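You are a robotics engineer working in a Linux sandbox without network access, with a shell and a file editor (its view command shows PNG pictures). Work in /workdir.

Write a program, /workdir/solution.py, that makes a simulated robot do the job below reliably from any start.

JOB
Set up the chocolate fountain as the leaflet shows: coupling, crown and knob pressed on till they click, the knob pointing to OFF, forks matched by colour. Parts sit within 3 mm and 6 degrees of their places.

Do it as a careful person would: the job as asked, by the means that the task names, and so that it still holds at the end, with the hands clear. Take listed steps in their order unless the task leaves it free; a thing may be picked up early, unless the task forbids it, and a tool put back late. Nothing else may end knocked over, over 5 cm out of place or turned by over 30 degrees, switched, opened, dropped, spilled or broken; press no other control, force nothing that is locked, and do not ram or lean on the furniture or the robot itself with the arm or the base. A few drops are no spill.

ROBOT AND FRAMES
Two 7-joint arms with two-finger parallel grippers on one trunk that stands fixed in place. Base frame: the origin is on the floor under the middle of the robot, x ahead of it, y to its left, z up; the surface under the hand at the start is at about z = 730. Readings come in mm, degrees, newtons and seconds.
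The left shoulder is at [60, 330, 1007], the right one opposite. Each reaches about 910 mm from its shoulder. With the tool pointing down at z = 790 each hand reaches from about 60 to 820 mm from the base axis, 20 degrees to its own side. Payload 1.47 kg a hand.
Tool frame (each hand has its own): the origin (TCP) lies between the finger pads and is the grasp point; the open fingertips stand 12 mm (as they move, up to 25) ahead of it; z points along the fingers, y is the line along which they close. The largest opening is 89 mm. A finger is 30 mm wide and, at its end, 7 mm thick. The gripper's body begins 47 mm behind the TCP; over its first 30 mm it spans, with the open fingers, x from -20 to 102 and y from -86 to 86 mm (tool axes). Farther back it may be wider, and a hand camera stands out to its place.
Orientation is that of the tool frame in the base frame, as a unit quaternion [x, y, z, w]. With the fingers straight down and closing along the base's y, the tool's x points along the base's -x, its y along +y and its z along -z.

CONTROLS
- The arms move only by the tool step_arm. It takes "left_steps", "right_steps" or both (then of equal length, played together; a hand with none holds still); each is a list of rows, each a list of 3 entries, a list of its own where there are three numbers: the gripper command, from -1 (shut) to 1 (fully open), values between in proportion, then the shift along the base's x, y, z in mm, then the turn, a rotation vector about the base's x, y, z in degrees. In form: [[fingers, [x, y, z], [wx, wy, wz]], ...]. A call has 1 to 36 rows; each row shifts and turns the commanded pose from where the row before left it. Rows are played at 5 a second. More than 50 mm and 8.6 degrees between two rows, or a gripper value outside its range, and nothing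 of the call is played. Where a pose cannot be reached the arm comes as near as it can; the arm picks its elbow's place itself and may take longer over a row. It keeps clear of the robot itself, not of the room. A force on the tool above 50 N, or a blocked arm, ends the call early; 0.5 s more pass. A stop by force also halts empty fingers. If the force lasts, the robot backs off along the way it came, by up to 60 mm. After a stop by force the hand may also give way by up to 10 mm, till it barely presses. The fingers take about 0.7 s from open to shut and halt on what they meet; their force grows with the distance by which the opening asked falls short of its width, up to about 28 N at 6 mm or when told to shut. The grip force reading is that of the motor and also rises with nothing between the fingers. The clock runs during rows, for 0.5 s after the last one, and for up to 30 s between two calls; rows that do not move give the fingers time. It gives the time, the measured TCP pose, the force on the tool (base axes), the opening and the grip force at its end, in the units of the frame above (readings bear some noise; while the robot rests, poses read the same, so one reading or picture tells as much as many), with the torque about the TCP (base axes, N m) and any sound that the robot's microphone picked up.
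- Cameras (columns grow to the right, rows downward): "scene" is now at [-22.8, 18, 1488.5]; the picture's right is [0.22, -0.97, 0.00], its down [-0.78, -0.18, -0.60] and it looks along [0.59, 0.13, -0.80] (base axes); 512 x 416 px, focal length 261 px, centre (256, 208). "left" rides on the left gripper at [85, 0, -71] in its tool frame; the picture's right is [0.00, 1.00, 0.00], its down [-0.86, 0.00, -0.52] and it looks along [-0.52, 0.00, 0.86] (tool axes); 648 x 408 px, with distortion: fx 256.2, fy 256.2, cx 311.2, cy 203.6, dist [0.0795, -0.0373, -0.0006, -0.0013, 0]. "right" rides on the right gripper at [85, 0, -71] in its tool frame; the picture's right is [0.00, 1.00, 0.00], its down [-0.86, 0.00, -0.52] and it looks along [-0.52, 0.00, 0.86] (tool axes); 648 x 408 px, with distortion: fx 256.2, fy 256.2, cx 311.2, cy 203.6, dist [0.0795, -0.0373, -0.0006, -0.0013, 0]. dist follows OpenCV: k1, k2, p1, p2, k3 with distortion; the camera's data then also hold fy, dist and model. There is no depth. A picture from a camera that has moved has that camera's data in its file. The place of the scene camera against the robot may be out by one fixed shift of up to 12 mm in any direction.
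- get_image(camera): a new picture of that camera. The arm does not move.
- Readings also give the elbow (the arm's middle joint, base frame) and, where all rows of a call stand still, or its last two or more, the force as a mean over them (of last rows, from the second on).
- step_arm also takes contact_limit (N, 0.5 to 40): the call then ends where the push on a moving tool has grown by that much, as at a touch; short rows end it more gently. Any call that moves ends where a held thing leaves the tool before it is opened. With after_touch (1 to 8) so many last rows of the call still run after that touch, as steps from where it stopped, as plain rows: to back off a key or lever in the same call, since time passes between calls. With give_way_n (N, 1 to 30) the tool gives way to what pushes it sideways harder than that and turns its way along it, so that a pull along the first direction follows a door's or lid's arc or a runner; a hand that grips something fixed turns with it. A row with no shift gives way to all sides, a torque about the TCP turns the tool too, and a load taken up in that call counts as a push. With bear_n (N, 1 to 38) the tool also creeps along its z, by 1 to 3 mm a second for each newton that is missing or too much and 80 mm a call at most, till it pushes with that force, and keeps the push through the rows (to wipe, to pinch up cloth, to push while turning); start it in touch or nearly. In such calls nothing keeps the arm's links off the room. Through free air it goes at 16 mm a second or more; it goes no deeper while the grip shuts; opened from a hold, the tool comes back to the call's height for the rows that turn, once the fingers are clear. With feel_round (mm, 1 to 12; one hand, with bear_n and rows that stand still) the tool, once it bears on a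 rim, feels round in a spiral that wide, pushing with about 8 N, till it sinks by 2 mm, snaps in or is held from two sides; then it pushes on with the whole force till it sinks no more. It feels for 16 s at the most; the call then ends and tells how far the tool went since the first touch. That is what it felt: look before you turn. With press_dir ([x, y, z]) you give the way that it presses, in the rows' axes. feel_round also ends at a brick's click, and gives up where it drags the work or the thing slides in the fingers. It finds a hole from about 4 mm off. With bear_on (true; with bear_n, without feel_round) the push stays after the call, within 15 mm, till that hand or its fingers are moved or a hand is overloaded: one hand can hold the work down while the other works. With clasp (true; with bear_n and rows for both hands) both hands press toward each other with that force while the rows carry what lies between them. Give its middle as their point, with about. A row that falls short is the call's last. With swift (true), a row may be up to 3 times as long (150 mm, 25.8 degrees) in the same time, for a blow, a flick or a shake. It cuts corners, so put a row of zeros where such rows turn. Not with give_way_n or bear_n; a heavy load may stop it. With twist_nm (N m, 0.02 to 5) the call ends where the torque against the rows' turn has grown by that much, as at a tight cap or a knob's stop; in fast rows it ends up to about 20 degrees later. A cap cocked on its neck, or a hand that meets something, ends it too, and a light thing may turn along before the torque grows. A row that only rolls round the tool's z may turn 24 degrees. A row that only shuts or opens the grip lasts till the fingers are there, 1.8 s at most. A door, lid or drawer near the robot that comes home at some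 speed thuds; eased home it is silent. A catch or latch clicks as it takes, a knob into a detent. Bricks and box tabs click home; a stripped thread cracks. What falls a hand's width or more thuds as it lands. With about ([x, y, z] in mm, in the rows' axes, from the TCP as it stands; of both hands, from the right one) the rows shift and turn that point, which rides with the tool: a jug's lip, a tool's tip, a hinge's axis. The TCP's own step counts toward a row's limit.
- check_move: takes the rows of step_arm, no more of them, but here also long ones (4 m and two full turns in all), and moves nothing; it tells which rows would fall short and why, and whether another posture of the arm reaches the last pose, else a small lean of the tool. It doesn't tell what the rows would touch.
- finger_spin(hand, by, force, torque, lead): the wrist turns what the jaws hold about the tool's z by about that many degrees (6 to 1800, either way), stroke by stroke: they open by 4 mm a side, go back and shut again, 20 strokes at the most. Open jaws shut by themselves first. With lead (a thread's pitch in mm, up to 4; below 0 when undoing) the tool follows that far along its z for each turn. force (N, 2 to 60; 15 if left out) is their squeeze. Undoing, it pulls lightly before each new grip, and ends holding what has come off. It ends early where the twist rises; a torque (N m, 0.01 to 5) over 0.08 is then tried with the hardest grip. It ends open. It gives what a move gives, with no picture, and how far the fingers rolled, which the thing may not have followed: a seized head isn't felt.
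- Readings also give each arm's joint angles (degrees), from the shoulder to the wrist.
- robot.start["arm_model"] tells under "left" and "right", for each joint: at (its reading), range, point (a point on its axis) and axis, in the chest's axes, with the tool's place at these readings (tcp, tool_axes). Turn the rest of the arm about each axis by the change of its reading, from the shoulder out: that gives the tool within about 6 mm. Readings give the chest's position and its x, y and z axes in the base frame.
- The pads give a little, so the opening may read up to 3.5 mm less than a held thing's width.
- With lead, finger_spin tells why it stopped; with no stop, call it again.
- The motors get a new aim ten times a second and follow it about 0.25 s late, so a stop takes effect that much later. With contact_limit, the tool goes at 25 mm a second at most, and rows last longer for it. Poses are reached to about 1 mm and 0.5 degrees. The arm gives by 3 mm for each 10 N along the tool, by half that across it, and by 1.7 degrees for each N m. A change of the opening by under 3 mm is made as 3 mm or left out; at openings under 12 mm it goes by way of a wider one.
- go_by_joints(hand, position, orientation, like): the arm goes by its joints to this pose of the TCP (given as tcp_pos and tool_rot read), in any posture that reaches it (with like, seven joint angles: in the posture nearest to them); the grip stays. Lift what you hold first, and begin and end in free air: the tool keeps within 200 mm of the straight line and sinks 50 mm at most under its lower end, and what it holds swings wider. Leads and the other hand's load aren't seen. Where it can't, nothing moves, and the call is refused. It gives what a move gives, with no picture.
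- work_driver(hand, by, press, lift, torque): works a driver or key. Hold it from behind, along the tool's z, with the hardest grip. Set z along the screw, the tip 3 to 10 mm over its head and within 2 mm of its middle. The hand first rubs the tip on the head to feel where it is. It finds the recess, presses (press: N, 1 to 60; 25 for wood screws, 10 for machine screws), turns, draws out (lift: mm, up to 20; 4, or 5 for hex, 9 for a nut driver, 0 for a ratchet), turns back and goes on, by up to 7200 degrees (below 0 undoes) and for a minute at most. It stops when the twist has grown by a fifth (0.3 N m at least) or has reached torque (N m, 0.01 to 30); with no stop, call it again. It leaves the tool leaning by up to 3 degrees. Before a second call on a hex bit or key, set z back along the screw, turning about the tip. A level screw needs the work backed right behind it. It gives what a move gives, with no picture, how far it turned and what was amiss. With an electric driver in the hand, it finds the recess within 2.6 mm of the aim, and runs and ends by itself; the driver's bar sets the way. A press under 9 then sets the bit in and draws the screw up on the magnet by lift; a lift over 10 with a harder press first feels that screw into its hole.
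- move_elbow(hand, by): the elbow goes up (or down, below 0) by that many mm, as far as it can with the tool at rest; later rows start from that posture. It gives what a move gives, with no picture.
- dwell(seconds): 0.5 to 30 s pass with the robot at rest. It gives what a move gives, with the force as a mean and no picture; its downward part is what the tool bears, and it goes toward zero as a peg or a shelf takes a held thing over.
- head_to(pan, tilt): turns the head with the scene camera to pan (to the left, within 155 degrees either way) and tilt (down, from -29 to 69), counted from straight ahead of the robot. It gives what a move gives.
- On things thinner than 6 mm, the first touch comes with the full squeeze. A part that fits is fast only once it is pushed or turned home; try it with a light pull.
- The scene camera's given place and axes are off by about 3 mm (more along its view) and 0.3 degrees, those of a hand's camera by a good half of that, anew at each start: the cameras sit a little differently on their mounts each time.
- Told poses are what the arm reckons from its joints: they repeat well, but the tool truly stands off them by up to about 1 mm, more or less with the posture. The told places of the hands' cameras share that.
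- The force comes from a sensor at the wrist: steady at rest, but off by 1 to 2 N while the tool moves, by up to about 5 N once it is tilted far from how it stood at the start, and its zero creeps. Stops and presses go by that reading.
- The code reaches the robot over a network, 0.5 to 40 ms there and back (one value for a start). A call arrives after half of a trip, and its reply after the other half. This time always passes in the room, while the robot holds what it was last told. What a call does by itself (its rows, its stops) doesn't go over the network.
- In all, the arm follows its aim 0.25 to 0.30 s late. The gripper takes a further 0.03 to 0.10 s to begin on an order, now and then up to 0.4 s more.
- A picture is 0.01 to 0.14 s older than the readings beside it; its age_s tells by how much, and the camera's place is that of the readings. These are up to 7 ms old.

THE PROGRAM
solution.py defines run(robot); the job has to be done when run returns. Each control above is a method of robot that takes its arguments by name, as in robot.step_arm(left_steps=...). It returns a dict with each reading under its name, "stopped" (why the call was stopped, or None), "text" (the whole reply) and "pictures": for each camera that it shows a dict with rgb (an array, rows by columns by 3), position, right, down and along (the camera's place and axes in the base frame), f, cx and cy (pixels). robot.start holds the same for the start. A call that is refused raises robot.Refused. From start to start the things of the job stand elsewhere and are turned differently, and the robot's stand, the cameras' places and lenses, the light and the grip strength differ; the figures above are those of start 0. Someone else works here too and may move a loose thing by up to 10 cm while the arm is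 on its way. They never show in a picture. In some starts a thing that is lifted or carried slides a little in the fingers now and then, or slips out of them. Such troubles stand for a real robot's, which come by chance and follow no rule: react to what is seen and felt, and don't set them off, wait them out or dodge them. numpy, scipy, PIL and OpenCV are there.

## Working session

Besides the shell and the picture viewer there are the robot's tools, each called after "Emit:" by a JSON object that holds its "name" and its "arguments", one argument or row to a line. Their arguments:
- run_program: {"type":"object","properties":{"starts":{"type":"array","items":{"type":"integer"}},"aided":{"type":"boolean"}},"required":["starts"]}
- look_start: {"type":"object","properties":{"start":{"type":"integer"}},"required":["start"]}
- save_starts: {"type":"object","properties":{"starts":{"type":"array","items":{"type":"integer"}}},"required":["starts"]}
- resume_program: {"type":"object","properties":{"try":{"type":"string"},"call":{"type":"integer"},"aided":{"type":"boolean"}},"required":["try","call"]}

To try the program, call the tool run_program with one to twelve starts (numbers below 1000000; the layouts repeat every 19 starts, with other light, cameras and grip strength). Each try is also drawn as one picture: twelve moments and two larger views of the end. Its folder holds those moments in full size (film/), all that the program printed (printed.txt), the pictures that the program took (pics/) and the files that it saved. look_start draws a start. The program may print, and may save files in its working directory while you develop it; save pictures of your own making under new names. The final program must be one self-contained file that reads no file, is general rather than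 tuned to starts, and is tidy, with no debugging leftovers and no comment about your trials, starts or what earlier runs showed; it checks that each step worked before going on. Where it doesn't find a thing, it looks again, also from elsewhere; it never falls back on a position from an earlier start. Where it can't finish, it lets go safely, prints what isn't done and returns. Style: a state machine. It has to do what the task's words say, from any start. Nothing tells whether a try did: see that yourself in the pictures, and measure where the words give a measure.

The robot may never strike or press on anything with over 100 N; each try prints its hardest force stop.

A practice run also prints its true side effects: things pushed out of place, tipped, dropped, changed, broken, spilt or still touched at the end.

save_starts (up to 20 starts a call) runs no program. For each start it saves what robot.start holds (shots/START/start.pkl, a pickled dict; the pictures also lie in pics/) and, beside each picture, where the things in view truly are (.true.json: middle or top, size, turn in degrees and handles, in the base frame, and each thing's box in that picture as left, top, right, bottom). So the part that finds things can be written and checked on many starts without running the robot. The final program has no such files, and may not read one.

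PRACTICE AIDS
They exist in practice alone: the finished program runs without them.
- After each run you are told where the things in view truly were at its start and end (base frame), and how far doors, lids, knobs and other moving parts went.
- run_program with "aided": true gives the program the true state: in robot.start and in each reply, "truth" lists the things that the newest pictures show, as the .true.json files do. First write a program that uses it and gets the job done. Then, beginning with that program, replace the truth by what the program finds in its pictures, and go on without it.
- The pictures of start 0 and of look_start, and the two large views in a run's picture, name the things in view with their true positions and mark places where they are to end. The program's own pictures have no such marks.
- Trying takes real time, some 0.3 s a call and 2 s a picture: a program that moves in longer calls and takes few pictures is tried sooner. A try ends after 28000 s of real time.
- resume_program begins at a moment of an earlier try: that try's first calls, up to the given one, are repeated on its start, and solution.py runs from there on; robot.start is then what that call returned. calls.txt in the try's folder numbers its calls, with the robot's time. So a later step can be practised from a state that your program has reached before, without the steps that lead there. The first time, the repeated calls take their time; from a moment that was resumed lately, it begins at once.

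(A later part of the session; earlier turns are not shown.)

View /workdir/tmp/a.png

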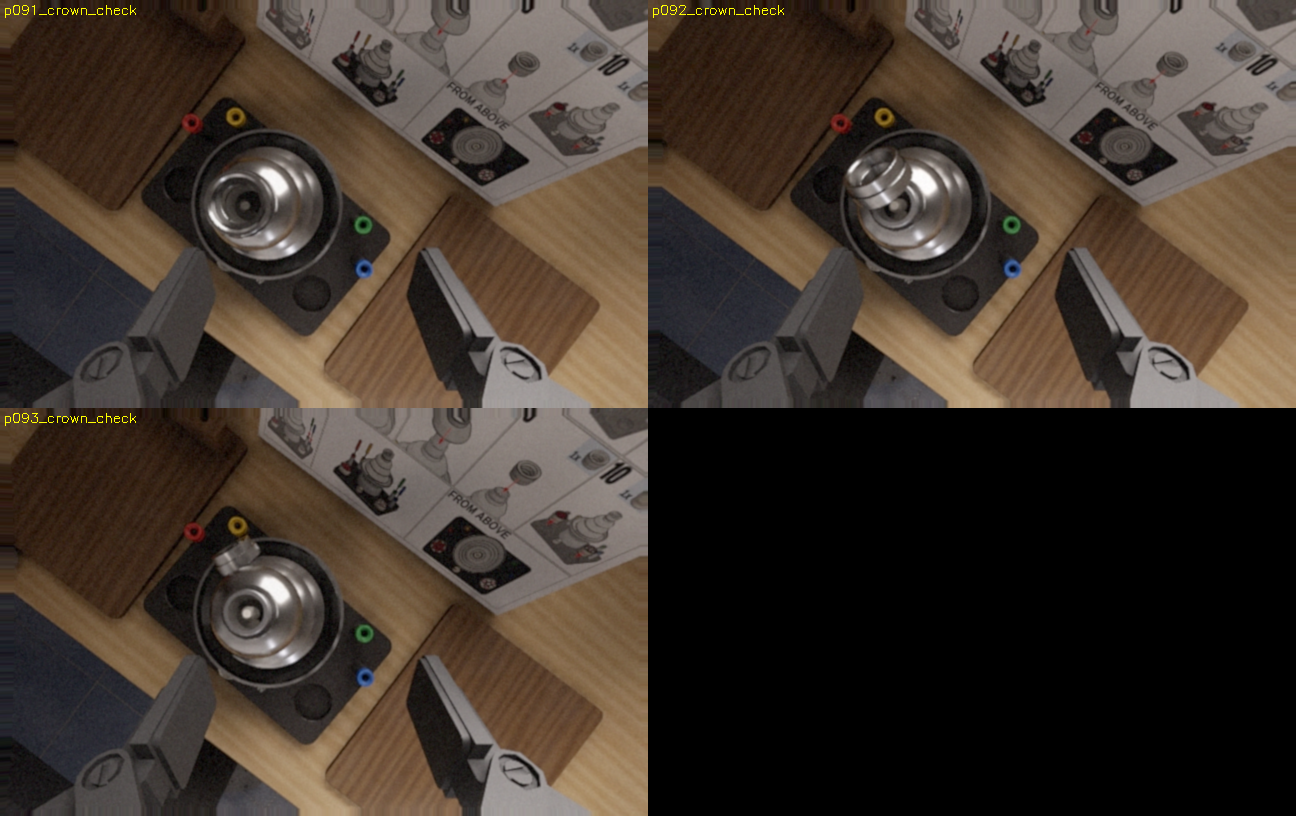

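```bash
cd /workdir && wc -l src/*.py && cat build.sh && cat src/f_job.py
```

```text
   396 src/a_shapes.py
   515 src/b_vision.py
   161 src/c_table.py
   372 src/d_arm.py
   173 src/e_plan.py
   433 src/f_job.py
  2050 total
#!/bin/bash
# build.sh [dev [drop-probability [folder:snapshot[:last part]]]] : joins the modules into solution.py
cd /workdir; cat src/*.py > solution.py
[ "$1" = dev ] && sed -e "s/^_DROP = .*/_DROP = ${2:-0.0}/" -e "s/^_RESUME = .*/_RESUME = '$3'/" dev/hooks.py >> solution.py
python3 -c "import ast;ast.parse(open('solution.py').read())" && wc -l solution.py
# ---------------------------------------------------------------- the job

class State(Enum):
    SURVEY = auto()
    SEARCH = auto()
    FIND = auto()
    PICK = auto()
    PUT_DOWN = auto()
    CARRY = auto()
    SEAT = auto()
    PRESS = auto()
    DIAL = auto()
    CHECK = auto()
    DONE = auto()


class Job:
    """The state machine. Each state's method does one step, checks it and names the next state."""

    MOST_STEPS, MOST_FAILURES = 260, 14
    OFF = 90                     # where the knob's mark points, from the base's x
    AROUND = np.array([(0, -1), (1, 0), (0, 1), (-1, 0)])
    NUDGES = np.array([np.zeros(3)] * 2 + [1.3 * yaw(a)[0] for a in (180, 60, 300, 120, 240, 0)])

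    def __init__(self, robot):
        self.robot = robot
        self.arms = [Arm(robot, "left"), Arm(robot, "right")]
        self.table = Table()
        self.arm = None          # the arm at work; the other one is at home
        self.plan = None
        self.held = None         # the pose of the part in the tool's frame, while it is gripped
        self.goal = None         # its pose in the base's frame, unless it is only to be put down
        self.origin = None       # where it was taken from
        self.calibrated = False
        self.begin(self.table.parts[0])

    def run(self):
        state = State.SURVEY
        for _ in range(self.MOST_STEPS):
            try:
                state = getattr(self, state.name.lower())()
            except (StepFailed, self.robot.Refused) as failure:
                print(f"{self.part.name}: {failure}")
                state = self.recover(state)
            if state is State.DONE:
                break
        self.finish()

    def begin(self, part, aside=False, host=None):
        """Turns to a part: to put it on, to set it aside, or to leave it in another fork's tube."""
        self.part, self.aside, part.host = part, aside, host
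        self.last_seen, self.slipped, self.clicked = None, False, False
        self.presses = self.turns = self.failures = 0
        for arm in self.arms:
            arm.shunned.clear()
        return State.FIND

    def next_part(self):
        waiting = self.table.waiting()
        return self.begin(waiting[0]) if waiting else State.DONE

    def clear_the_way(self):
        """Turns to the part that is in the way of this one."""
        other = None if self.aside or self.part.host else in_the_way(self.arms, self.part, self.goals(), self.table)
        hosts = [fork for fork in self.table.waiting() if fork.shape is FORK and fork is not other and not fork.host]
        if not other or other.shape is FORK and not hosts:
            raise StepFailed("no grasp leads to its place")
        return self.begin(other, host=hosts[-1]) if other.shape is FORK else self.begin(other, aside=True)

    # ------------------------------------------------------------ moving about

    def load(self):
        """The balls of the fingers and of what they hold, in the tool's frame."""
        if self.held:
            return loaded_balls(self.part, self.held, self.arm.opening)
        return finger_balls(self.arm.asked)

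    def obstacles(self):
        return self.table.obstacles(self.part if self.held else None)

    def travel(self, goal, then=()):
        self.arm.travel(goal, self.obstacles(), self.load(), then, loaded=bool(self.held))

    def use(self, arm):
        """Sends the arm that has worked so far home if it is another one's turn."""
        if self.arm and self.arm is not arm:
            self.arm.go_home(self.obstacles(), self.load(), [self.arm.home])
        self.arm = arm

    def spread_fingers(self):
        """Has the fingers open wide as the hand goes on; it rises first if they have no room for that."""
        if self.arm.asked < OPEN:
            self.arm.rise(free_to_open(self.arm.pose, UP, self.obstacles()).p[2])
            self.arm.asked = OPEN

    def view(self, place, distance, offset):
        """A picture of a place; the arm at work takes it, unless the other one is much better placed."""
        views = [(*arm.viewpoint(place, distance, offset, self.obstacles()), arm) for arm in self.arms]
        cost, pose, arm = min(views, key=lambda view: view[0] + 4 * (view[2] is not self.arm))
        if not np.isfinite(cost):
            raise OutOfReach("there is no room for the hand")
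        self.use(arm)
        self.spread_fingers()
        self.travel(pose)
        return arm.look()

    def view_of(self, part, offset):
        return self.view(part.pose(part.shape.middle), part.shape.height / 2 + 165, offset)

    def goals(self):
        turns = [self.OFF] if self.part.name == "knob" else AZIMUTHS
        return [self.table.base @ Pose(self.part.target, yaw(a)) for a in turns]

    def way_of(self, plan):
        """The waypoints of the tool from gripping the part to letting it go."""
        part, grasp = self.part, plan.grasp
        start, end = part.pose @ grasp.tool, plan.goal @ grasp.tool
        hover = end.shifted(UP * (part.lift if plan.relay else part.travel + HOVER))
        load = loaded_balls(part, grasp.tool.inverse(), grasp.width)
        route = plan.arm.route(start.shifted(UP * part.lift), hover, self.table.obstacles(part), load)
        return [start, *route, end.shifted(UP * grasp.short)]

    def choose_plan(self, direct, relay):
        """The cheapest of a few plans, with what the joints make of its whole way counted in; or None."""
        part, things, rated = self.part, self.table.obstacles(self.part), []
        arms = sorted(self.arms, key=lambda arm: arm is not self.arm)
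        while len(rated) < 4:
            plan = direct and best_plan(arms, part, part.pose, self.goals(), things, part.travel + 40, part.most_short)
            plan = plan or relay and relay_plan(arms, part, self.goals(), self.table)
            if not plan:
                break
            way = self.way_of(plan)
            effort = plan.arm.from_home([way[1], *way], things, finger_balls(OPEN))[1]
            rated.append((-plan.cost - effort, plan))
            if effort < 4:
                break
            plan.arm.shunned += [way[0], way[-1]]
        return best(*rated)[1]

    # ------------------------------------------------------------ handling the part

    def holds(self):
        return self.held and self.arm.opening > self.plan.grasp.width - 5

    def near_seat(self, place):
        return np.linalg.norm((place - self.table.base(self.part.target))[:2]) < 25

    def take(self):
        """Comes down over the part, looks once more and grips it."""
        arm, part, grasp = self.plan.arm, self.part, self.plan.grasp
        self.use(arm)
        self.spread_fingers()
        way = self.way_of(self.plan)
        tool, top, out = way[0], part.pose(part.shape.rims[0])[:, 2].max(), way_out(way[0])
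        height = max(top + 16 - tool.p[2] - pad_corners(tool.R, grasp.width)[:, 2].min(), 25)
        above = free_to_open(tool.shifted(out * height), out, self.obstacles())
        self.travel(above, way)
        arm.confirm(way)
        picture, others = arm.look(), self.table.things(part)
        pose = fit(part.shape, part.pose, [picture], (3, 3, 1, 1, 1, 0.01), others=others, axes=np.eye(3))
        if np.linalg.norm(pose.p - part.pose.p) > 5 or likeness(part, pose, [picture], others) < self.table.LIKELY:
            raise StepFailed("it has moved")
        part.pose, arm.asked = pose, grasp.width + PLAY
        arm.move((pose @ grasp.tool).shifted(above.p - tool.p - 6 * out), pace=2)
        if not arm.feel(pose @ grasp.tool, 6, 4):
            raise StepFailed("the fingers met something")
        arm.grip(0)
        if abs(arm.opening + 1 - grasp.width) > 3.5:
            arm.grip(grasp.width + PLAY)
            raise StepFailed("the grip is not as wide as the part")
        held = arm.pose.inverse() @ pose
        self.held = held.shifted([0, -held(part.shape.middle)[1], 0])

    def lift(self):
        """Raises the held part till it is clear of what it stood on or in."""
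        part, pose = self.part, self.arm.pose @ self.held
        over_seat = self.table.base(part.target)[2] + part.travel + 15 - pose.p[2]
        self.arm.move(self.arm.pose.shifted(UP * (max(over_seat, 5) if self.near_seat(pose.p) else part.lift)), pace=12)

    def let_go(self):
        """Opens the fingers and draws them up till they are clear of the part."""
        arm = self.arm
        self.part.pose, self.held = arm.pose @ self.held, None
        arm.grip(self.plan.grasp.width + PLAY)
        top = max(pose(shape.rims[0])[:, 2].max() for shape, pose in self.table.things()
                  if isinstance(shape, Lathe) and np.linalg.norm((pose.p - self.part.pose.p)[:2]) < 30)
        arm.rise(top + 45)

    def over_goal(self, height):
        return (self.table.base @ self.goal).shifted(UP * height) @ self.held.inverse()

    def height_left(self):
        return (self.arm.pose @ self.held).p[2] - (self.table.base @ self.goal).p[2]

    def push(self, home, forces):
        """Pushes harder and harder till the part clicks."""
        for force in forces:
            if not self.clicked:
                self.arm.feel(home.shifted(-UP * (force / 3 + 3)), force, 1.2)
                self.clicked = self.arm.clicked

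    def askew(self, pose, picture):
        """By how much the knob's mark misses OFF, or None if it doesn't show; other parts have no direction."""
        if self.part.name != "knob":
            return 0.0
        marked = along_mark(self.part.shape, pose, [picture])
        return marked and wrap(heading(marked.R[:, 0]) - heading(self.table.base.R[:, 0]) - self.OFF)

    def take_aim(self):
        """Measures the part in the fingers and the base in one picture, so that the camera's errors cancel."""
        part, picture = self.part, self.arm.look()
        pose = in_fingers(part.shape, picture.tool @ self.held, picture)
        if part.name == "knob":
            pose = along_mark(part.shape, pose, [picture]) or pose
        self.held = picture.tool.inverse() @ pose
        self.table.refit_base(picture, [(part.shape, pose)])

    # ------------------------------------------------------------ the states

    def survey(self):
        """Looks over the whole table and finds the base, the boards and the parts not yet known."""
        self.use(None)
        for arm in self.arms:
            arm.grip(OPEN)
            arm.rise(1070)
        tours = [[looking_at(np.array([x, y, TABLE]), 0, CAMERA_DOWN, 390)
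                  for y, rows in zip(columns, ((320, 490, 660), (660, 490, 320))) for x in rows]
                 for columns in ((520, 230), (-330, -60))]
        for arm, tour in zip(self.arms, tours):
            arm.swing_home([*tour, arm.home], [])
        pictures = []
        for arm, tour in zip(self.arms, tours):
            shots = []
            for pose in tour:
                arm.try_move(pose)
                shots.append(arm.shot())
            arm.try_move(arm.home)
            if not self.calibrated:
                arm.calibration = calibrate([Picture(*shot, Calibration()) for shot in shots])
            pictures += [Picture(*shot, arm.calibration) for shot in shots]
        self.calibrated = True
        if not self.table.base and not self.table.find_fixtures(pictures):
            raise StepFailed("the base or a board isn't in sight")
        self.table.find_parts(pictures)
        if not self.part.pose:
            raise StepFailed("it isn't in sight")
        return State.FIND

    def search(self):
        """Looks for a lost part round the place where it was last seen."""
        part, table, place = self.part, self.table, self.last_seen * [1, 1, 0] + UP * (TABLE + 20)
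        pictures = [self.view(place, 260, offset) for offset in 90 * self.AROUND]
        rating, pose = table.search(part, pictures, table.around(place, 200) & table.untried(part))
        part.pose = pose if rating > table.LIKELY else None
        return State.FIND if part.pose else State.SURVEY

    def find(self):
        """Looks at the next part from close by and plans how to take it."""
        part, table = self.part, self.table
        if not part.pose:
            return State.SURVEY
        self.last_seen, upright = part.pose(part.shape.middle), part.pose.tilt < 10
        plan = self.choose_plan(direct=True, relay=False)
        self.use(plan.arm if plan else self.arm)
        pictures = [self.view_of(part, offset) for offset in (45 * self.AROUND[::2] if upright else 70 * self.AROUND)]
        rating, part.pose = table.recognise(part, pictures)
        moved = part.pose and np.linalg.norm(part.pose(part.shape.middle) - self.last_seen) > 30
        if rating < (table.LIKELY if moved else table.PROBABLE):
            part.ghosts.append(self.last_seen)
            part.pose = None
            raise StepFailed("it isn't where it was")
        if moved or upright and part.pose.tilt >= 10:
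            return State.FIND
        turned = along_mark(part.shape, part.pose, pictures) if part.name == "knob" else part.pose
        part.pose = turned or part.pose
        self.plan = self.choose_plan(direct=turned and not self.aside, relay=True)
        if not self.plan:
            return self.clear_the_way()
        self.goal = None if self.plan.relay else table.base.inverse() @ self.plan.goal
        return State.PICK

    def pick(self):
        """Grips the part and lifts it."""
        self.take()
        self.origin, self.slipped, self.presses = self.part.pose, False, 0
        self.lift()
        return State.CARRY if self.goal else State.PUT_DOWN

    def put_down(self):
        """Sets the part down where the plan says, to take it anew from there."""
        tool = self.plan.goal @ self.held.inverse()
        self.travel(tool.shifted(UP * self.part.lift), [tool])
        self.arm.feel(tool.shifted(UP * (self.plan.grasp.short - 3)), 4, 2)
        if not self.holds():
            raise StepFailed("it slipped")
        if self.arm.pose.p[2] - tool.p[2] > 15:
            raise StepFailed("it caught on the way down")
        self.let_go()
        return self.next_part() if self.aside else State.FIND

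    def carry(self):
        """Brings the part over its place; beside it, where the seat shows better, it takes aim for a first time."""
        part, arm = self.part, self.arm
        hover, seated = self.over_goal(part.travel + HOVER), self.over_goal(self.plan.grasp.short)
        back = -unit(hover.R[:, 0] * [1, 1, 0])
        options = corners(np.array([0, 25, 50, -25]), [0], np.arange(0, 120, 15))
        poses = [hover.shifted(back * (part.shape.radius + 25 + by) + UP * up) for by, _, up in options]
        cost, beside = arm.roomiest(poses, np.abs(options) @ [1 / 15, 0, 1 / 30], self.obstacles(), self.load(), 15)
        if np.isfinite(cost):
            with suppress(OutOfReach):
                self.travel(beside, [hover, seated])
                self.take_aim()
        self.travel(self.over_goal(part.travel + HOVER), [seated])
        self.take_aim()
        return State.SEAT

    def seat(self):
        """Lowers the part onto its seat, presses it home if it clicks, and lets go."""
        arm, part, short = self.arm, self.part, self.plan.grasp.short
        height, force = part.travel + HOVER - 5, 4
        for nudge in self.NUDGES * (1 + self.failures % 2):
            arm.move(self.over_goal(height).shifted(nudge), pace=8)
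            arm.feel(self.over_goal(short - 3 - (force + part.drag) / 3).shifted(nudge), force + part.drag, 1.6)
            self.clicked = bool(part.press) and arm.clicked
            if not self.holds():
                raise StepFailed("it slipped")
            if self.clicked or self.height_left() < part.most_left:
                break
            height, force = self.height_left() + 5, 8
            arm.move(arm.pose.shifted(UP * 5))
            self.take_aim()
        else:
            raise StepFailed("it caught on the way down")
        if part.press and not short:
            self.push(self.over_goal(0), (12, 15, 18, 21, 24))
        self.let_go()
        return State.PRESS if part.press and short and not self.clicked else State.CHECK

    def press(self):
        """Pushes the part home with the fingertips."""
        part = self.part
        part.pose = self.table.base @ self.goal
        arm, tool = press_plan(self.arms, self.arm, part, self.table.obstacles(part))
        self.use(arm)
        arm.grip(part.press[1])
        self.travel(tool.shifted(UP * (part.travel + 8)), [tool])
        self.presses += 1
        self.push(tool, (14, 22, 30, 38))
        arm.rise(tool.p[2] + 30)
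        return State.CHECK

    def dial(self):
        """Grips the knob where it sits and turns its mark to OFF."""
        self.turns += 1
        if self.turns > 3:
            raise StepFailed("it won't turn to OFF")
        self.take()
        pose, goal = self.part.pose, self.table.base @ self.goal
        self.arm.move(self.arm.pose.turned(yaw(wrap(heading(goal.R[:, 0]) - heading(pose.R[:, 0]))), pose.p))
        self.let_go()
        return State.CHECK

    def check(self):
        """Looks whether the part sits at its place; one that has slipped has to show more plainly."""
        part, table = self.part, self.table
        part.pose = table.base @ self.goal
        for offset in -45 * self.AROUND[::2]:
            picture = self.view_of(part, offset)
            table.refit_base(picture, [(part.shape, table.base @ self.goal)])
            goal = table.base @ self.goal
            rating, pose = table.on_seat(part, goal, picture)
            off = pose(part.shape.middle) - goal(part.shape.middle)
            seen = rating > (table.PLAIN if self.slipped else table.PROBABLE)
            centred = seen and np.linalg.norm(off[:2]) < part.most_off and pose.tilt < 6
            askew = self.askew(pose, picture)
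            if self.clicked and askew and abs(askew) > 3 + min(self.turns, 2):
                part.pose = goal @ Pose(R=yaw(askew))
                return State.DIAL
            if self.clicked or centred and abs(off[2]) < 4 and (not part.press or self.presses > 1):
                part.pose, part.placed = goal, not part.host
                return self.next_part()
            if centred and part.press and self.presses < 3 and askew is not None and abs(askew) < 5:
                return State.PRESS
        self.last_seen, part.pose = goal.p, pose if rating > table.PLAIN else None
        raise StepFailed("it doesn't sit at its place")

    def recover(self, failed):
        """Backs off after a failed step and names the state to go on with."""
        part, arm = self.part, self.arm
        self.failures += 1
        if self.failures >= self.MOST_FAILURES:
            return State.DONE
        if not arm:
            return State.SURVEY
        try:
            if self.holds() and self.clicked:
                self.let_go()
            elif self.holds():
                self.lift()
                if self.goal and failed is not State.CARRY and self.failures % 3:
                    return State.CARRY
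                self.goal, self.plan.goal = None, self.origin
                return State.PUT_DOWN
            else:
                if self.held:
                    self.last_seen, self.slipped = (arm.pose @ self.held).p, True
                    self.held = part.pose = None
                arm.rise(arm.pose.p[2] + 40)
        except (StepFailed, self.robot.Refused):
            return self.recover(failed)
        if self.clicked or self.goal and failed in (State.CARRY, State.SEAT, State.PRESS) and self.near_seat(self.last_seen):
            return State.CHECK
        return State.FIND if part.pose else State.SURVEY if self.last_seen is None else State.SEARCH

    def finish(self):
        """Sets down what the hand still holds, clears the hands and tells what isn't done."""
        with suppress(StepFailed, self.robot.Refused):
            if self.holds():
                self.plan.goal = self.origin
                self.put_down()
        with suppress(StepFailed, self.robot.Refused):
            if self.holds():
                self.arm.feel(self.arm.pose.shifted(-UP * 300), 4, 4)
                self.let_go()
        with suppress(StepFailed, self.robot.Refused):
            self.held = None
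            self.use(None)
        left = [part.name for part in self.table.parts if not part.placed]
        print("Not done: " + ", ".join(left) if left else "The fountain is set up.")


def run(robot):
    Job(robot).run()
```

```bash
cd /workdir && cat src/a_shapes.py && cat src/c_table.py
```

```text
"""Sets up the chocolate fountain as its leaflet shows.

The hand cameras find each part by fitting its known shape to the edges in the pictures.
A state machine takes the parts in the leaflet's order through the states
FIND, PICK, CARRY, SEAT, PRESS and CHECK, and goes back to FIND when a step has failed.
Lengths are in mm, angles in degrees, forces in N.
"""
import re
from contextlib import suppress
from dataclasses import dataclass, field
from enum import Enum, auto
from functools import cache, cached_property
from itertools import permutations

import cv2
import numpy as np
from scipy.spatial.transform import Rotation

UP = np.array([0.0, 0.0, 1.0])
TABLE = 730.0
BOARD_HEIGHT = 10.0


# ---------------------------------------------------------------- poses

def unit(v):
    v = np.asarray(v, float)
    return v / (np.linalg.norm(v, axis=-1, keepdims=True) + 1e-12)


def turn(axis, degrees):
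    return Rotation.from_rotvec(unit(axis) * degrees, degrees=True).as_matrix()


def yaw(degrees):
    return turn(UP, degrees)


def pitch(degrees):
    return turn([0, 1, 0], degrees)


def angle_between(a, b):
    return np.degrees(np.arccos(np.clip(unit(a) @ unit(b), -1, 1)))


def turn_onto(a, b):
    """The shortest turn that takes direction a to direction b."""
    axis = np.cross(unit(a), unit(b))
    return turn(axis if np.linalg.norm(axis) > 1e-9 else [0, 1, 0], angle_between(a, b))


def heading(v):
    return np.degrees(np.arctan2(v[1], v[0]))


def wrap(degrees):
    return (degrees + 180) % 360 - 180


class Pose:
    """A place p and axes R. Calling it takes points from its own frame to the outer one."""

    def __init__(self, p=(0, 0, 0), R=None):
        self.p = np.array(p, float)
        self.R = np.eye(3) if R is None else R

    def __call__(self, points):
        return np.asarray(points, float) @ self.R.T + self.p

    def __matmul__(self, other):
        return Pose(self(other.p), self.R @ other.R)

    def local(self, points):
        return (np.asarray(points, float) - self.p) @ self.R

    def inverse(self):
        return Pose(-self.p @ self.R, self.R.T)

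    def shifted(self, by):
        return Pose(self.p + by, self.R)

    def turned(self, R, about):
        return Pose(about + R @ (self.p - about), R @ self.R)

    @property
    def axis(self):
        return self.R[:, 2]

    @property
    def tilt(self):
        return angle_between(self.axis, UP)


# ---------------------------------------------------------------- shapes

class Shape:
    """What fitting and planning ask of a solid, all in the solid's own frame."""

    middle = np.zeros(3)
    reach = 0.0

    def distance(self, points):
        """Signed distance from each point to the surface."""
        raise NotImplementedError

    def edges(self, eye):
        """Points, tangents and weights of the edges that face the eye."""
        raise NotImplementedError

    def tops(self, pose, places):
        """The level of the posed solid's top over each place; far below where there is none."""
        points = places * [1, 1, 0] + UP * (pose(self.middle)[2] + self.reach)
        for _ in range(30):
            points[:, 2] -= np.maximum(self.distance(pose.local(points)), 0)
        return points[:, 2]

    def hides(self, points, eye):
        """For each point, whether the solid stands between it and the eye."""
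        ray = unit(eye - points)
        nearest = ((self.middle - points) * ray).sum(1)
        miss = np.linalg.norm(points + nearest[:, None] * ray - self.middle, axis=1)
        near = np.flatnonzero((miss < self.reach) & (nearest > -self.reach))
        hidden = np.zeros(len(points), bool)
        travelled = np.maximum(nearest[near] - self.reach, 1.2)
        for _ in range(30):
            if not len(near):
                break
            gap = self.distance(points[near] + travelled[:, None] * ray[near])
            hidden[near[gap < -0.3]] = True
            travelled = travelled + np.maximum(gap, 1.2)
            going = (gap >= -0.3) & (travelled < nearest[near] + self.reach)
            near, travelled = near[going], travelled[going]
        return hidden


class Lathe(Shape):
    """A solid of revolution about z, given by its (radius, height) section, anticlockwise."""

    CELL, MARGIN = 0.25, 12.0
    EDGE_POINTS, FACE_POINTS = 40, 12

    def __init__(self, *section):
        self.section = np.array(section, float)
        self.radius, self.height = self.section.max(0)
        self.middle = UP * self.height / 2
        self.reach = np.hypot(self.radius, self.height / 2)
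        self.sides = np.roll(self.section, -1, 0) - self.section
        self.normals = unit(self.sides[:, ::-1] * [1, -1])

    @cached_property
    def distances(self):
        width = int((self.radius + self.MARGIN) / self.CELL)
        solid = np.zeros((int((self.height + 2 * self.MARGIN) / self.CELL), 2 * width), np.uint8)
        for side in (1, -1):
            corners = (self.section * [side, 1] + [0, self.MARGIN]) / self.CELL + [width, 0]
            cv2.fillPoly(solid, [np.round(corners).astype(np.int32)], 1)
        outside, inside = (cv2.distanceTransform(m, cv2.DIST_L2, 5) for m in (1 - solid, solid))
        return (outside - np.maximum(inside - 1, 0))[:, width:] * self.CELL

    def distance(self, points):
        rows, columns = self.distances.shape
        r = np.hypot(points[..., 0], points[..., 1]) / self.CELL
        z = (points[..., 2] + self.MARGIN) / self.CELL
        i, j = np.clip(z, 0, rows - 1), np.minimum(r, columns - 1)
        beyond = np.hypot(z - i, r - j) * self.CELL
        return self.distances[(i + 0.5).astype(int), (j + 0.5).astype(int)] + beyond

    @cached_property
    def rims(self):
        """Points on the circular edges, their tangents and the normals of the faces at either side."""
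        rows = []
        for k, (r, z) in enumerate(self.section):
            if r > 0:
                count = int(np.clip(2.2 * r, 12, 64))
                a = (np.arange(count) + k / 3) * 2 * np.pi / count
                out = np.c_[np.cos(a), np.sin(a), 0 * a]
                faces = [n[0] * out + n[1] * UP for n in self.normals[[k - 1, k]]]
                rows.append([r * out + z * UP, np.cross(UP, out), *faces])
        return [np.vstack(column) for column in zip(*rows)]

    def edges(self, eye):
        points, tangents, before, after = self.rims
        front = [(face * (eye - points)).sum(1) > 0 for face in (before, after)]
        crease = np.clip(1.5 * (1 - (before * after).sum(1)), 0, 1) / 2
        weights = np.where(front[0] != front[1], 1.0, front[0] * crease)
        parts = [(points, tangents, weights)]
        bearing, away = np.arctan2(eye[1], eye[0]), np.hypot(eye[0], eye[1]) + 1e-9
        for (r, z), side, (outward, upward) in zip(self.section, self.sides, self.normals):
            cosine = (r - upward * (eye[2] - z) / max(outward, 1e-9)) / away
            if outward > 0.1 and abs(cosine) < 1:
                for a in bearing + np.arccos(cosine) * np.array([1, -1]):
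                    out = np.array([np.cos(a), np.sin(a), 0])
                    start, run = r * out + z * UP, side[0] * out + side[1] * UP
                    across = np.linalg.norm(np.cross(run, unit(eye - start)))
                    parts.append(line(start, start + run, int(across / 2.5)))
        return joined(parts)

    @cached_property
    def skin(self):
        """Evenly spread surface points and their normals."""
        area = np.cumsum(np.linalg.norm(self.sides, axis=1) * (self.section + self.sides / 2)[:, 0])
        share = np.interp((np.arange(400) + 0.5) / 400, np.r_[0, area / area[-1]], np.arange(len(area) + 1))
        k = share.astype(int)
        r, z = (self.section[k] + (share - k)[:, None] * self.sides[k]).T
        a = 2.39996 * np.arange(len(k))
        out = np.c_[np.cos(a), np.sin(a), 0 * a]
        return r[:, None] * out + z[:, None] * UP, self.normals[k, :1] * out + self.normals[k, 1:] * UP

    @cached_property
    def looks(self):
        """How it looks from 0, 5, ... 180 degrees off its axis toward x, counted from its middle.

        For each such eye, as columns: points on the visible edges, points a little along them, and points that face it.
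        """
        looks = []
        for polar in range(0, 181, 5):
            eye = self.middle + 280 * pitch(polar)[:, 2]
            (points, tangents, weights), (skin, normals) = self.edges(eye), self.skin
            facing = np.maximum((normals * unit(eye - skin)).sum(1), 0) ** 4
            rim = drawn(weights * ~self.hides(points, eye), self.EDGE_POINTS)
            face = drawn(facing * ~self.hides(skin, eye), self.FACE_POINTS)
            rows = np.vstack([points[rim], points[rim] + tangents[rim], skin[face]]) - self.middle
            looks.append(np.vstack([rows.T, np.ones(len(rows))]))
        return np.array(looks, np.float32)

    @cached_property
    def lying_tilts(self):
        """The tilts at which the solid can lie on its side: along the long sides of its hull."""
        hull = cv2.convexHull(self.section.astype(np.float32))[:, 0]
        sides = np.roll(hull, -1, 0) - hull
        return [90 - np.degrees(np.arctan2(dr, dz)) for dr, dz in sides if dz > 0.3 * self.height]

    def lowest(self, R):
        """The point that is lowest when the solid is turned by R."""
        points = np.outer(self.section[:, 0], -unit(R[2] * [1, 1, 0])) + np.outer(self.section[:, 1], UP)
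        return points[(points @ R[2]).argmin()]

    def resting(self, middle, R, level):
        """The pose with its middle over the given one and its lowest point at the level."""
        return Pose([*(middle - R @ self.middle)[:2], level - R[2] @ self.lowest(R)], R)


class Block(Shape):
    """A box between two corners; only its top shows edges, short of the rounded corners."""

    def __init__(self, low, high):
        self.low, self.high = np.array(low, float), np.array(high, float)
        self.middle, self.half = (self.low + self.high) / 2, (self.high - self.low) / 2
        self.reach = np.linalg.norm(self.half)

    def distance(self, points):
        over = np.abs(points - self.middle) - self.half
        return np.linalg.norm(np.maximum(over, 0), axis=-1) + np.minimum(over.max(-1), 0)

    def edges(self, eye):
        parts = []
        for k in (0, 1):
            along = np.eye(3)[1 - k] * max(self.half[1 - k] - 15, 5)
            for out in np.eye(3)[k] * [[1], [-1]]:
                top = self.middle + (out + UP) * self.half
                level = top - 2 * UP * self.half if out @ (eye - top) > 0 else top
                parts.append(line(level - along, level + along, int(self.half[1 - k] / 4)))
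        return joined(parts)


class Group(Shape):
    """Several solids, each at its own place."""

    def __init__(self, *members):
        self.members = [(shape, np.array(place, float)) for shape, place in members]
        self.middle = self.members[0][0].middle + self.members[0][1]
        self.reach = max(np.linalg.norm(s.middle + p - self.middle) + s.reach for s, p in self.members)

    def distance(self, points):
        return np.min([shape.distance(points - place) for shape, place in self.members], axis=0)

    def edges(self, eye):
        found = [(shape.edges(eye - place), place) for shape, place in self.members]
        return joined([(points + place, *rest) for (points, *rest), place in found])

    def hides(self, points, eye):
        return np.any([shape.hides(points - place, eye - place) for shape, place in self.members], axis=0)


def line(start, end, count):
    start, end = np.array(start, float), np.array(end, float)
    points = start + (np.arange(count)[:, None] + 0.5) / max(count, 1) * (end - start)
    return points, np.tile(unit(end - start), (count, 1)), np.ones(count)


def drawn(weights, count):
    """So many indices, spread evenly by weight."""
    return np.searchsorted(np.cumsum(weights), (np.arange(count) + 0.5) / count * weights.sum())


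def joined(parts):
    points, tangents, weights = (np.concatenate(column) for column in zip(*parts))
    return points[weights > 0.1], tangents[weights > 0.1], weights[weights > 0.1]


# ---------------------------------------------------------------- the things of the job

def tier(rim, collar):
    knee = (rim + collar) / 2 + 1
    return Lathe((collar - 4, 15), (knee, 9), (rim - 2, 0), (rim, 0), (rim, 2.5), (knee, 13), (collar, 18),
                 (collar, 26), (collar - 4, 26))


CUP = Lathe((0, 0), (23, 0), (27.5, 37), (24.8, 37), (24, 28), (0, 28))
FORK = Lathe((0, 0), (1.5, 0), (1.5, 73), (3, 73), (6, 80), (6, 117), (4, 121), (0, 121))
TUBE = Lathe((4.5, 20), (8, 20), (8, 62), (9.5, 62), (9.5, 72), (8, 72), (4.5, 67))
TUBES = [(12, 130), (50, 96), (50, -96), (12, -130)]
WELLS = [(-61.6, 113.3), (-61.6, -113.3)]
STEM = (-93, 0)
PEG = (0, -95, 0)                # where the auger stands on its board
FORK_COLOURS = ("green", "blue", "yellow", "red")

# The base's frame stands on the table under the drive shaft: x to the back, y to the left.
BASE = Group((Block((-115, -150, 0), (70, 150, 20)), (0, 0, 0)),
             (Lathe((0, 20), (52, 20), (52, 66), (41, 66), (38.5, 63.5), (38.5, 60), (3.7, 60), (3.7, 72), (0, 72)),
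              (0, 0, 0)),
             (Lathe((0, 20), (3, 20), (3, 31), (0, 31)), (*STEM, 0)),
             *[(Lathe((0, 19), (24.6, 19), (24.6, 20), (0, 20)), (*well, 0)) for well in WELLS],
             *[(TUBE, (*tube, 0)) for tube in TUBES])
TIER_BOARD = Group((Block((-155, -130, 0), (155, 130, BOARD_HEIGHT)), (0, 0, 0)))
FORK_BOARD = Group((Block((-155, -125, 0), (155, 125, BOARD_HEIGHT)), (0, 0, 0)),
                   (Block((-15, -112, 0), (15, 112, 40)), (130, 0, BOARD_HEIGHT)))
LEAFLET = Block((0, -225, 0), (100, 225, 335))


@dataclass(eq=False)
class Part:
    name: str
    shape: Lathe
    colour: str
    bands: list                  # where it may be gripped: lowest and highest level, and the width there
    seat: tuple                  # its origin when assembled, in the base's frame
    travel: float                # how far it slides down onto its seat
    press: tuple = None          # if it clicks on: the level of its top and the opening to press there with
    drag: float = 0.0            # the friction that it meets on the way down
    pose: Pose = None
    placed: bool = False
    host: "Part" = None          # for a fork that was in the way, the fork in whose tube it waits
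    ghosts: list = field(default_factory=list)      # places where a close look didn't show it

    @property
    def target(self):
        return (self.host or self).seat

    @property
    def lift(self):
        """How far it has to rise to be clear of what it stands on or in."""
        return 62.0 if self.shape is FORK else 28.0

    @property
    def most_short(self):
        """How far above its seat it may be let go."""
        return self.travel / 2 if self.press else 2.0

    @property
    def most_left(self):
        """How far above its seat it may seem to stop without having caught on something."""
        return self.travel - 3 if self.press else 35.0 if self.shape is FORK else 6.0

    @property
    def most_off(self):
        """How far its middle may seem to be from its place; a fork leans in its tube."""
        return 6.0 if self.shape is FORK else 3.0


def parts_of_leaflet():
    """The parts in the order in which the leaflet puts them on."""
    knob = Lathe((0, 0), (14.4, 0), (14.4, 17), (13.6, 18), (0, 18))
    coupling = Lathe((0, 12), (4.2, 12), (4.2, 2), (6.3, 0), (10.5, 0), (10.5, 14), (3.6, 14), (3.6, 28), (0, 28))
    basin = Lathe((12, 0), (38, 0), (38, 6), (78, 27), (78, 39), (75, 39), (74, 29), (37, 9), (37, 4.5), (29, 4.5),
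                  (29, 19), (26, 17), (26, 4.5), (12, 4.5))
    auger = Lathe((0, 0), (11, 0), (11, 100), (5, 100), (5, 106), (2.7, 112), (0, 112))
    tower = Lathe((14.5, 0), (25, 0), (25, 47), (22, 47), (22, 76), (19, 76), (19, 105), (16, 105), (16, 125),
                  (12.5, 125), (12.5, 2))
    crown = Lathe((18.5, 0), (20, 0), (20, 9), (22.4, 9), (22.4, 18), (15, 18), (12, 15), (12, 9), (16.5, 9), (16.5, 2))
    return [
        Part("knob", knob, "white", [(0, 18, 28.8)], (*STEM, 20), 11, press=(18, 0)),
        Part("coupling", coupling, "black", [(0, 14, 21)], (0, 0, 60), 12, press=(28, 0), drag=8),
        Part("basin", basin, "steel", [(7, 19, 58)], (0, 0, 60), 28),
        Part("auger", auger, "white", [(55, 100, 22)], (0, 0, 74), 14),
        Part("tower", tower, "steel", [(105, 125, 32), (76, 105, 38)], (0, 0, 64.5), 122),
        Part("large tier", tier(58, 26.5), "steel", [(18, 26, 53)], (0, 0, 96.5), 93),
        Part("middle tier", tier(48, 23.5), "steel", [(18, 26, 47)], (0, 0, 125), 65),
        Part("small tier", tier(38, 20.5), "steel", [(18, 26, 41)], (0, 0, 153.5), 36),
        Part("crown", crown, "steel", [(9, 18, 44.8)], (0, 0, 181.5), 8, press=(18, 30)),
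        Part("raspberries", CUP, "any", [(25, 37, 55)], (*WELLS[0], 9), 11),
        Part("marshmallows", CUP, "any", [(25, 37, 55)], (*WELLS[1], 9), 11),
        *[Part(f"{colour} fork", FORK, colour, [(82, 117, 12)], None, 52) for colour in FORK_COLOURS],
    ]

# ---------------------------------------------------------------- what stands on the table

class Table:
    """What is known of the table: its bare wood, the base, the boards and the parts."""

    AREA = ((150, -750), (1000, 850))
    PLAIN, SURE, PROBABLE, LIKELY = 0.45, 0.4, 0.3, 0.15

    def __init__(self):
        self.parts = parts_of_leaflet()
        self.base, self.boards = None, []
        low, high = self.AREA
        x, y = np.meshgrid(np.arange(low[0], high[0], GRID), np.arange(low[1], high[1], GRID), indexing="ij")
        self.grid = np.dstack([x, y, np.full(x.shape, TABLE)])
        self.top = np.ones(x.shape, bool)

    def fixtures(self):
        return [(BASE, self.base), *self.boards]

    def things(self, without=None):
        """Shapes and poses of all that is known, except one part."""
        return self.fixtures() + [(part.shape, part.pose) for part in self.parts if part.pose and part is not without]

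    @property
    def leaflet(self):
        """The pose of the leaflet, which leans back behind the boards."""
        return Pose(np.mean([pose.p for _, pose in self.boards], axis=0) + [170, 0, 0], pitch(35))

    def obstacles(self, without=None):
        return self.things(without) + [(LEAFLET, self.leaflet)]

    def waiting(self):
        """The parts that aren't on yet and whose seat is free, in the leaflet's order."""
        return [part for part in self.parts if not part.placed and all(other.host is not part for other in self.parts)]

    def floor(self, places):
        """The level of the table, board or base plate under each place."""
        levels = np.full(places.shape[:-1], TABLE)
        for shape, pose in self.fixtures():
            slab = shape.members[0][0]
            over = np.all(np.abs(pose.local(places) - slab.middle)[..., :2] < slab.half[:2], axis=-1)
            levels[over] = TABLE + slab.high[2]
        return levels

    def find_fixtures(self, pictures):
        """Finds the base and the boards, and where there is wood; tells whether all were found."""
        rating, base = find_base(pictures)
        if rating < 0.3:
            return False
        found = [(BASE, base)]
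        for shape in (FORK_BOARD, TIER_BOARD):
            apart = [(rating, pose) for rating, pose in find_board(shape, pictures, self.AREA)
                     if all(np.linalg.norm(pose.p - other.p) > 220 for _, other in found)]
            if not apart or apart[0][0] < 0.3:
                return False
            found.append((shape, apart[0][1]))
        self.base, self.boards = base, found[1:]
        self.match_forks(pictures)
        bare = (plan_view(pictures, "wood", self.grid + 5 * UP)[0] < 0.5).astype(np.uint8)
        self.top = cv2.morphologyEx(bare, cv2.MORPH_OPEN, np.ones((int(125 / GRID) | 1,) * 2)) == 0
        self.top |= box_sum(self.floor(self.grid) > TABLE, 30) > 0.5
        self.top &= (np.abs(self.grid - self.leaflet.p - [150, 0, 0])[..., :2] > [150, 225]).any(-1)
        return True

    def refit_base(self, picture, more):
        """Measures the base anew in a picture in which more things stand in front of it."""
        placed = [part for part in self.parts if part.placed]
        others = more + [(part.shape, part.pose) for part in placed]
        base = fit(BASE, self.base, [picture], (4, 4, 1.5, 0.1, 0.1, 2), others=others)
        if edge_support(BASE, base, [picture], others) < self.LIKELY:
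            base = best((self.SURE, base), find_base([picture]))[1]
        for part in placed:
            part.pose = base @ self.base.inverse() @ part.pose
        self.base = base

    def on_seat(self, part, goal, picture):
        """The rating and pose of a part that sits at its goal or has stopped on the way down to it."""
        others, matches = self.things(part), []
        for height in np.linspace(0, part.travel, 3) if part.press else [0]:
            pose = fit(part.shape, goal.shifted(UP * height), [picture], (4, 4, 1.5, 3, 3, 0.01), others=others)
            matches.append((likeness(part, pose, [picture], others) * (0.85 if height else 1), pose))
        return best(*matches)

    def match_forks(self, pictures):
        """Gives each fork the tube whose ring has its colour."""
        ring = np.array([yaw(a)[0] for a in range(0, 360, 30)]) * 7.5
        rings = self.base(np.array([ring + (*tube, 70) for tube in TUBES]))
        shares = np.array([plan_view(pictures, colour, rings)[0].mean(1) for colour in FORK_COLOURS])
        order = max(permutations(range(len(TUBES))), key=lambda order: shares[range(len(order)), order].sum())
        for part in self.parts:
            if part.shape is FORK:
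                part.seat = (*TUBES[order[FORK_COLOURS.index(part.colour)]], 20)

    def tops(self, without):
        """The level of the highest thing over each place of the grid; a fork stands in its rack, not on it."""
        tops = self.floor(self.grid)
        for shape, pose in self.things(without):
            if shape not in (FORK_BOARD, TIER_BOARD, FORK):
                near = np.linalg.norm((self.grid - pose(shape.middle))[..., :2], axis=-1) < shape.reach
                tops[near] = np.maximum(tops[near], shape.tops(pose, self.grid[near]))
        return tops

    def free_spots(self, part):
        """Level places with room all round, those nearest to the middle of the robot's reach first."""
        ground = self.grid[::6, ::6][box_sum(~self.top, 90)[::6, ::6] == 0]
        around = self.floor(ground[:, None] + corners(*[[-1, 0, 1]] * 2, [0]) * (part.shape.reach + 12))
        ground[:, 2] = around.max(1)
        off_peg = np.linalg.norm(ground - self.boards[1][1](PEG), axis=1) > part.shape.reach + 15
        ground = ground[(np.ptp(around, axis=1) == 0) & off_peg]
        room = np.min([shape.distance(pose.local(ground + 25 * UP)) for shape, pose in self.obstacles(part)
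                       if shape is not TIER_BOARD], axis=0)
        rating = np.minimum(room - part.shape.reach, 70) - np.linalg.norm(ground[:, :2] - (460, part.pose.p[1] / 2), axis=1) / 5
        return ground[peaks((rating + 1000) * (room > part.shape.reach + 15), ground, 90, 4)]

    def search(self, part, pictures, where):
        """The rating and pose of the best match for a part that rests over the marked places of the grid."""
        shape, tops = part.shape, self.tops(part)
        coloured = np.zeros(tops.shape, bool)
        for rise in (min(shape.radius, shape.height / 2), shape.height - 3):
            colour, seen = plan_view(pictures, part.colour, self.grid * [1, 1, 0] + (tops + rise)[..., None] * UP)
            coloured |= box_sum(colour, 0.7 * shape.radius) > 0.25 * box_sum(seen, 0.7 * shape.radius) + 0.1
        poses = resting_poses(shape, tops, np.argwhere(where & coloured & self.top))
        poses[:, :2] = poses[:, :2] * GRID + self.AREA[0]
        guesses = Finder(part, pictures, self.things(part)).likeliest(poses, 5)
        return best(*(self.match(part, guess, pictures) for guess in guesses))

    def around(self, place, radius):
        return np.linalg.norm((self.grid - place)[..., :2], axis=-1) < radius

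    def untried(self, part):
        """All places but those where the last close looks didn't show the part."""
        return ~np.any([~self.top, *(self.around(ghost, 20) for ghost in part.ghosts[-2:])], axis=0)

    def match(self, part, guess, pictures):
        """The rating and pose of the part as it best fits the pictures near a guess."""
        middle = guess(part.shape.middle)
        others = [(shape, pose) for shape, pose in self.things(part)
                  if np.linalg.norm(pose(shape.middle) - middle) < shape.reach + 150 and shape is not TIER_BOARD]
        pictures = [picture for picture in pictures if picture.shows(guess(part.shape.skin[0][::20])).mean() > 0.4]
        pictures = sorted(pictures, key=lambda picture: np.linalg.norm(picture.eye - middle))[:4]
        levels = np.unique(self.floor(middle + corners(*[[-1, 0, 1]] * 2, [0]) * part.shape.radius))
        rating, pose = settle(part, guess, pictures, others, levels)
        return rating * (0.5 + 0.5 * surround_support(part.shape, pose, pictures, others)), pose

    def recognise(self, part, pictures):
        """The rating and pose of a part in close pictures of where it should be; it may have been moved."""
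        place = part.pose(part.shape.middle)
        found = best(self.match(part, part.pose, pictures), self.search(part, pictures, self.around(place, 25)))
        return found if found[0] > self.SURE else best(found, self.search(part, pictures, self.around(place, 130)))

    def find_parts(self, pictures):
        """Looks for the parts whose place isn't known, the plainest to see first."""
        order = ("basin", "raspberries", "marshmallows", "tier", "fork", "knob", "auger", "crown", "tower", "coupling")
        for part in (part for word in order for part in self.parts if word in part.name and not part.pose):
            bare, untried = self.tops(part) <= TABLE + BOARD_HEIGHT, self.untried(part)
            rating, pose = self.search(part, pictures, untried & bare)
            if rating < self.SURE:
                rating, pose = best((rating, pose), self.search(part, pictures, untried & ~bare))
            part.pose = pose if rating > self.LIKELY else None
```

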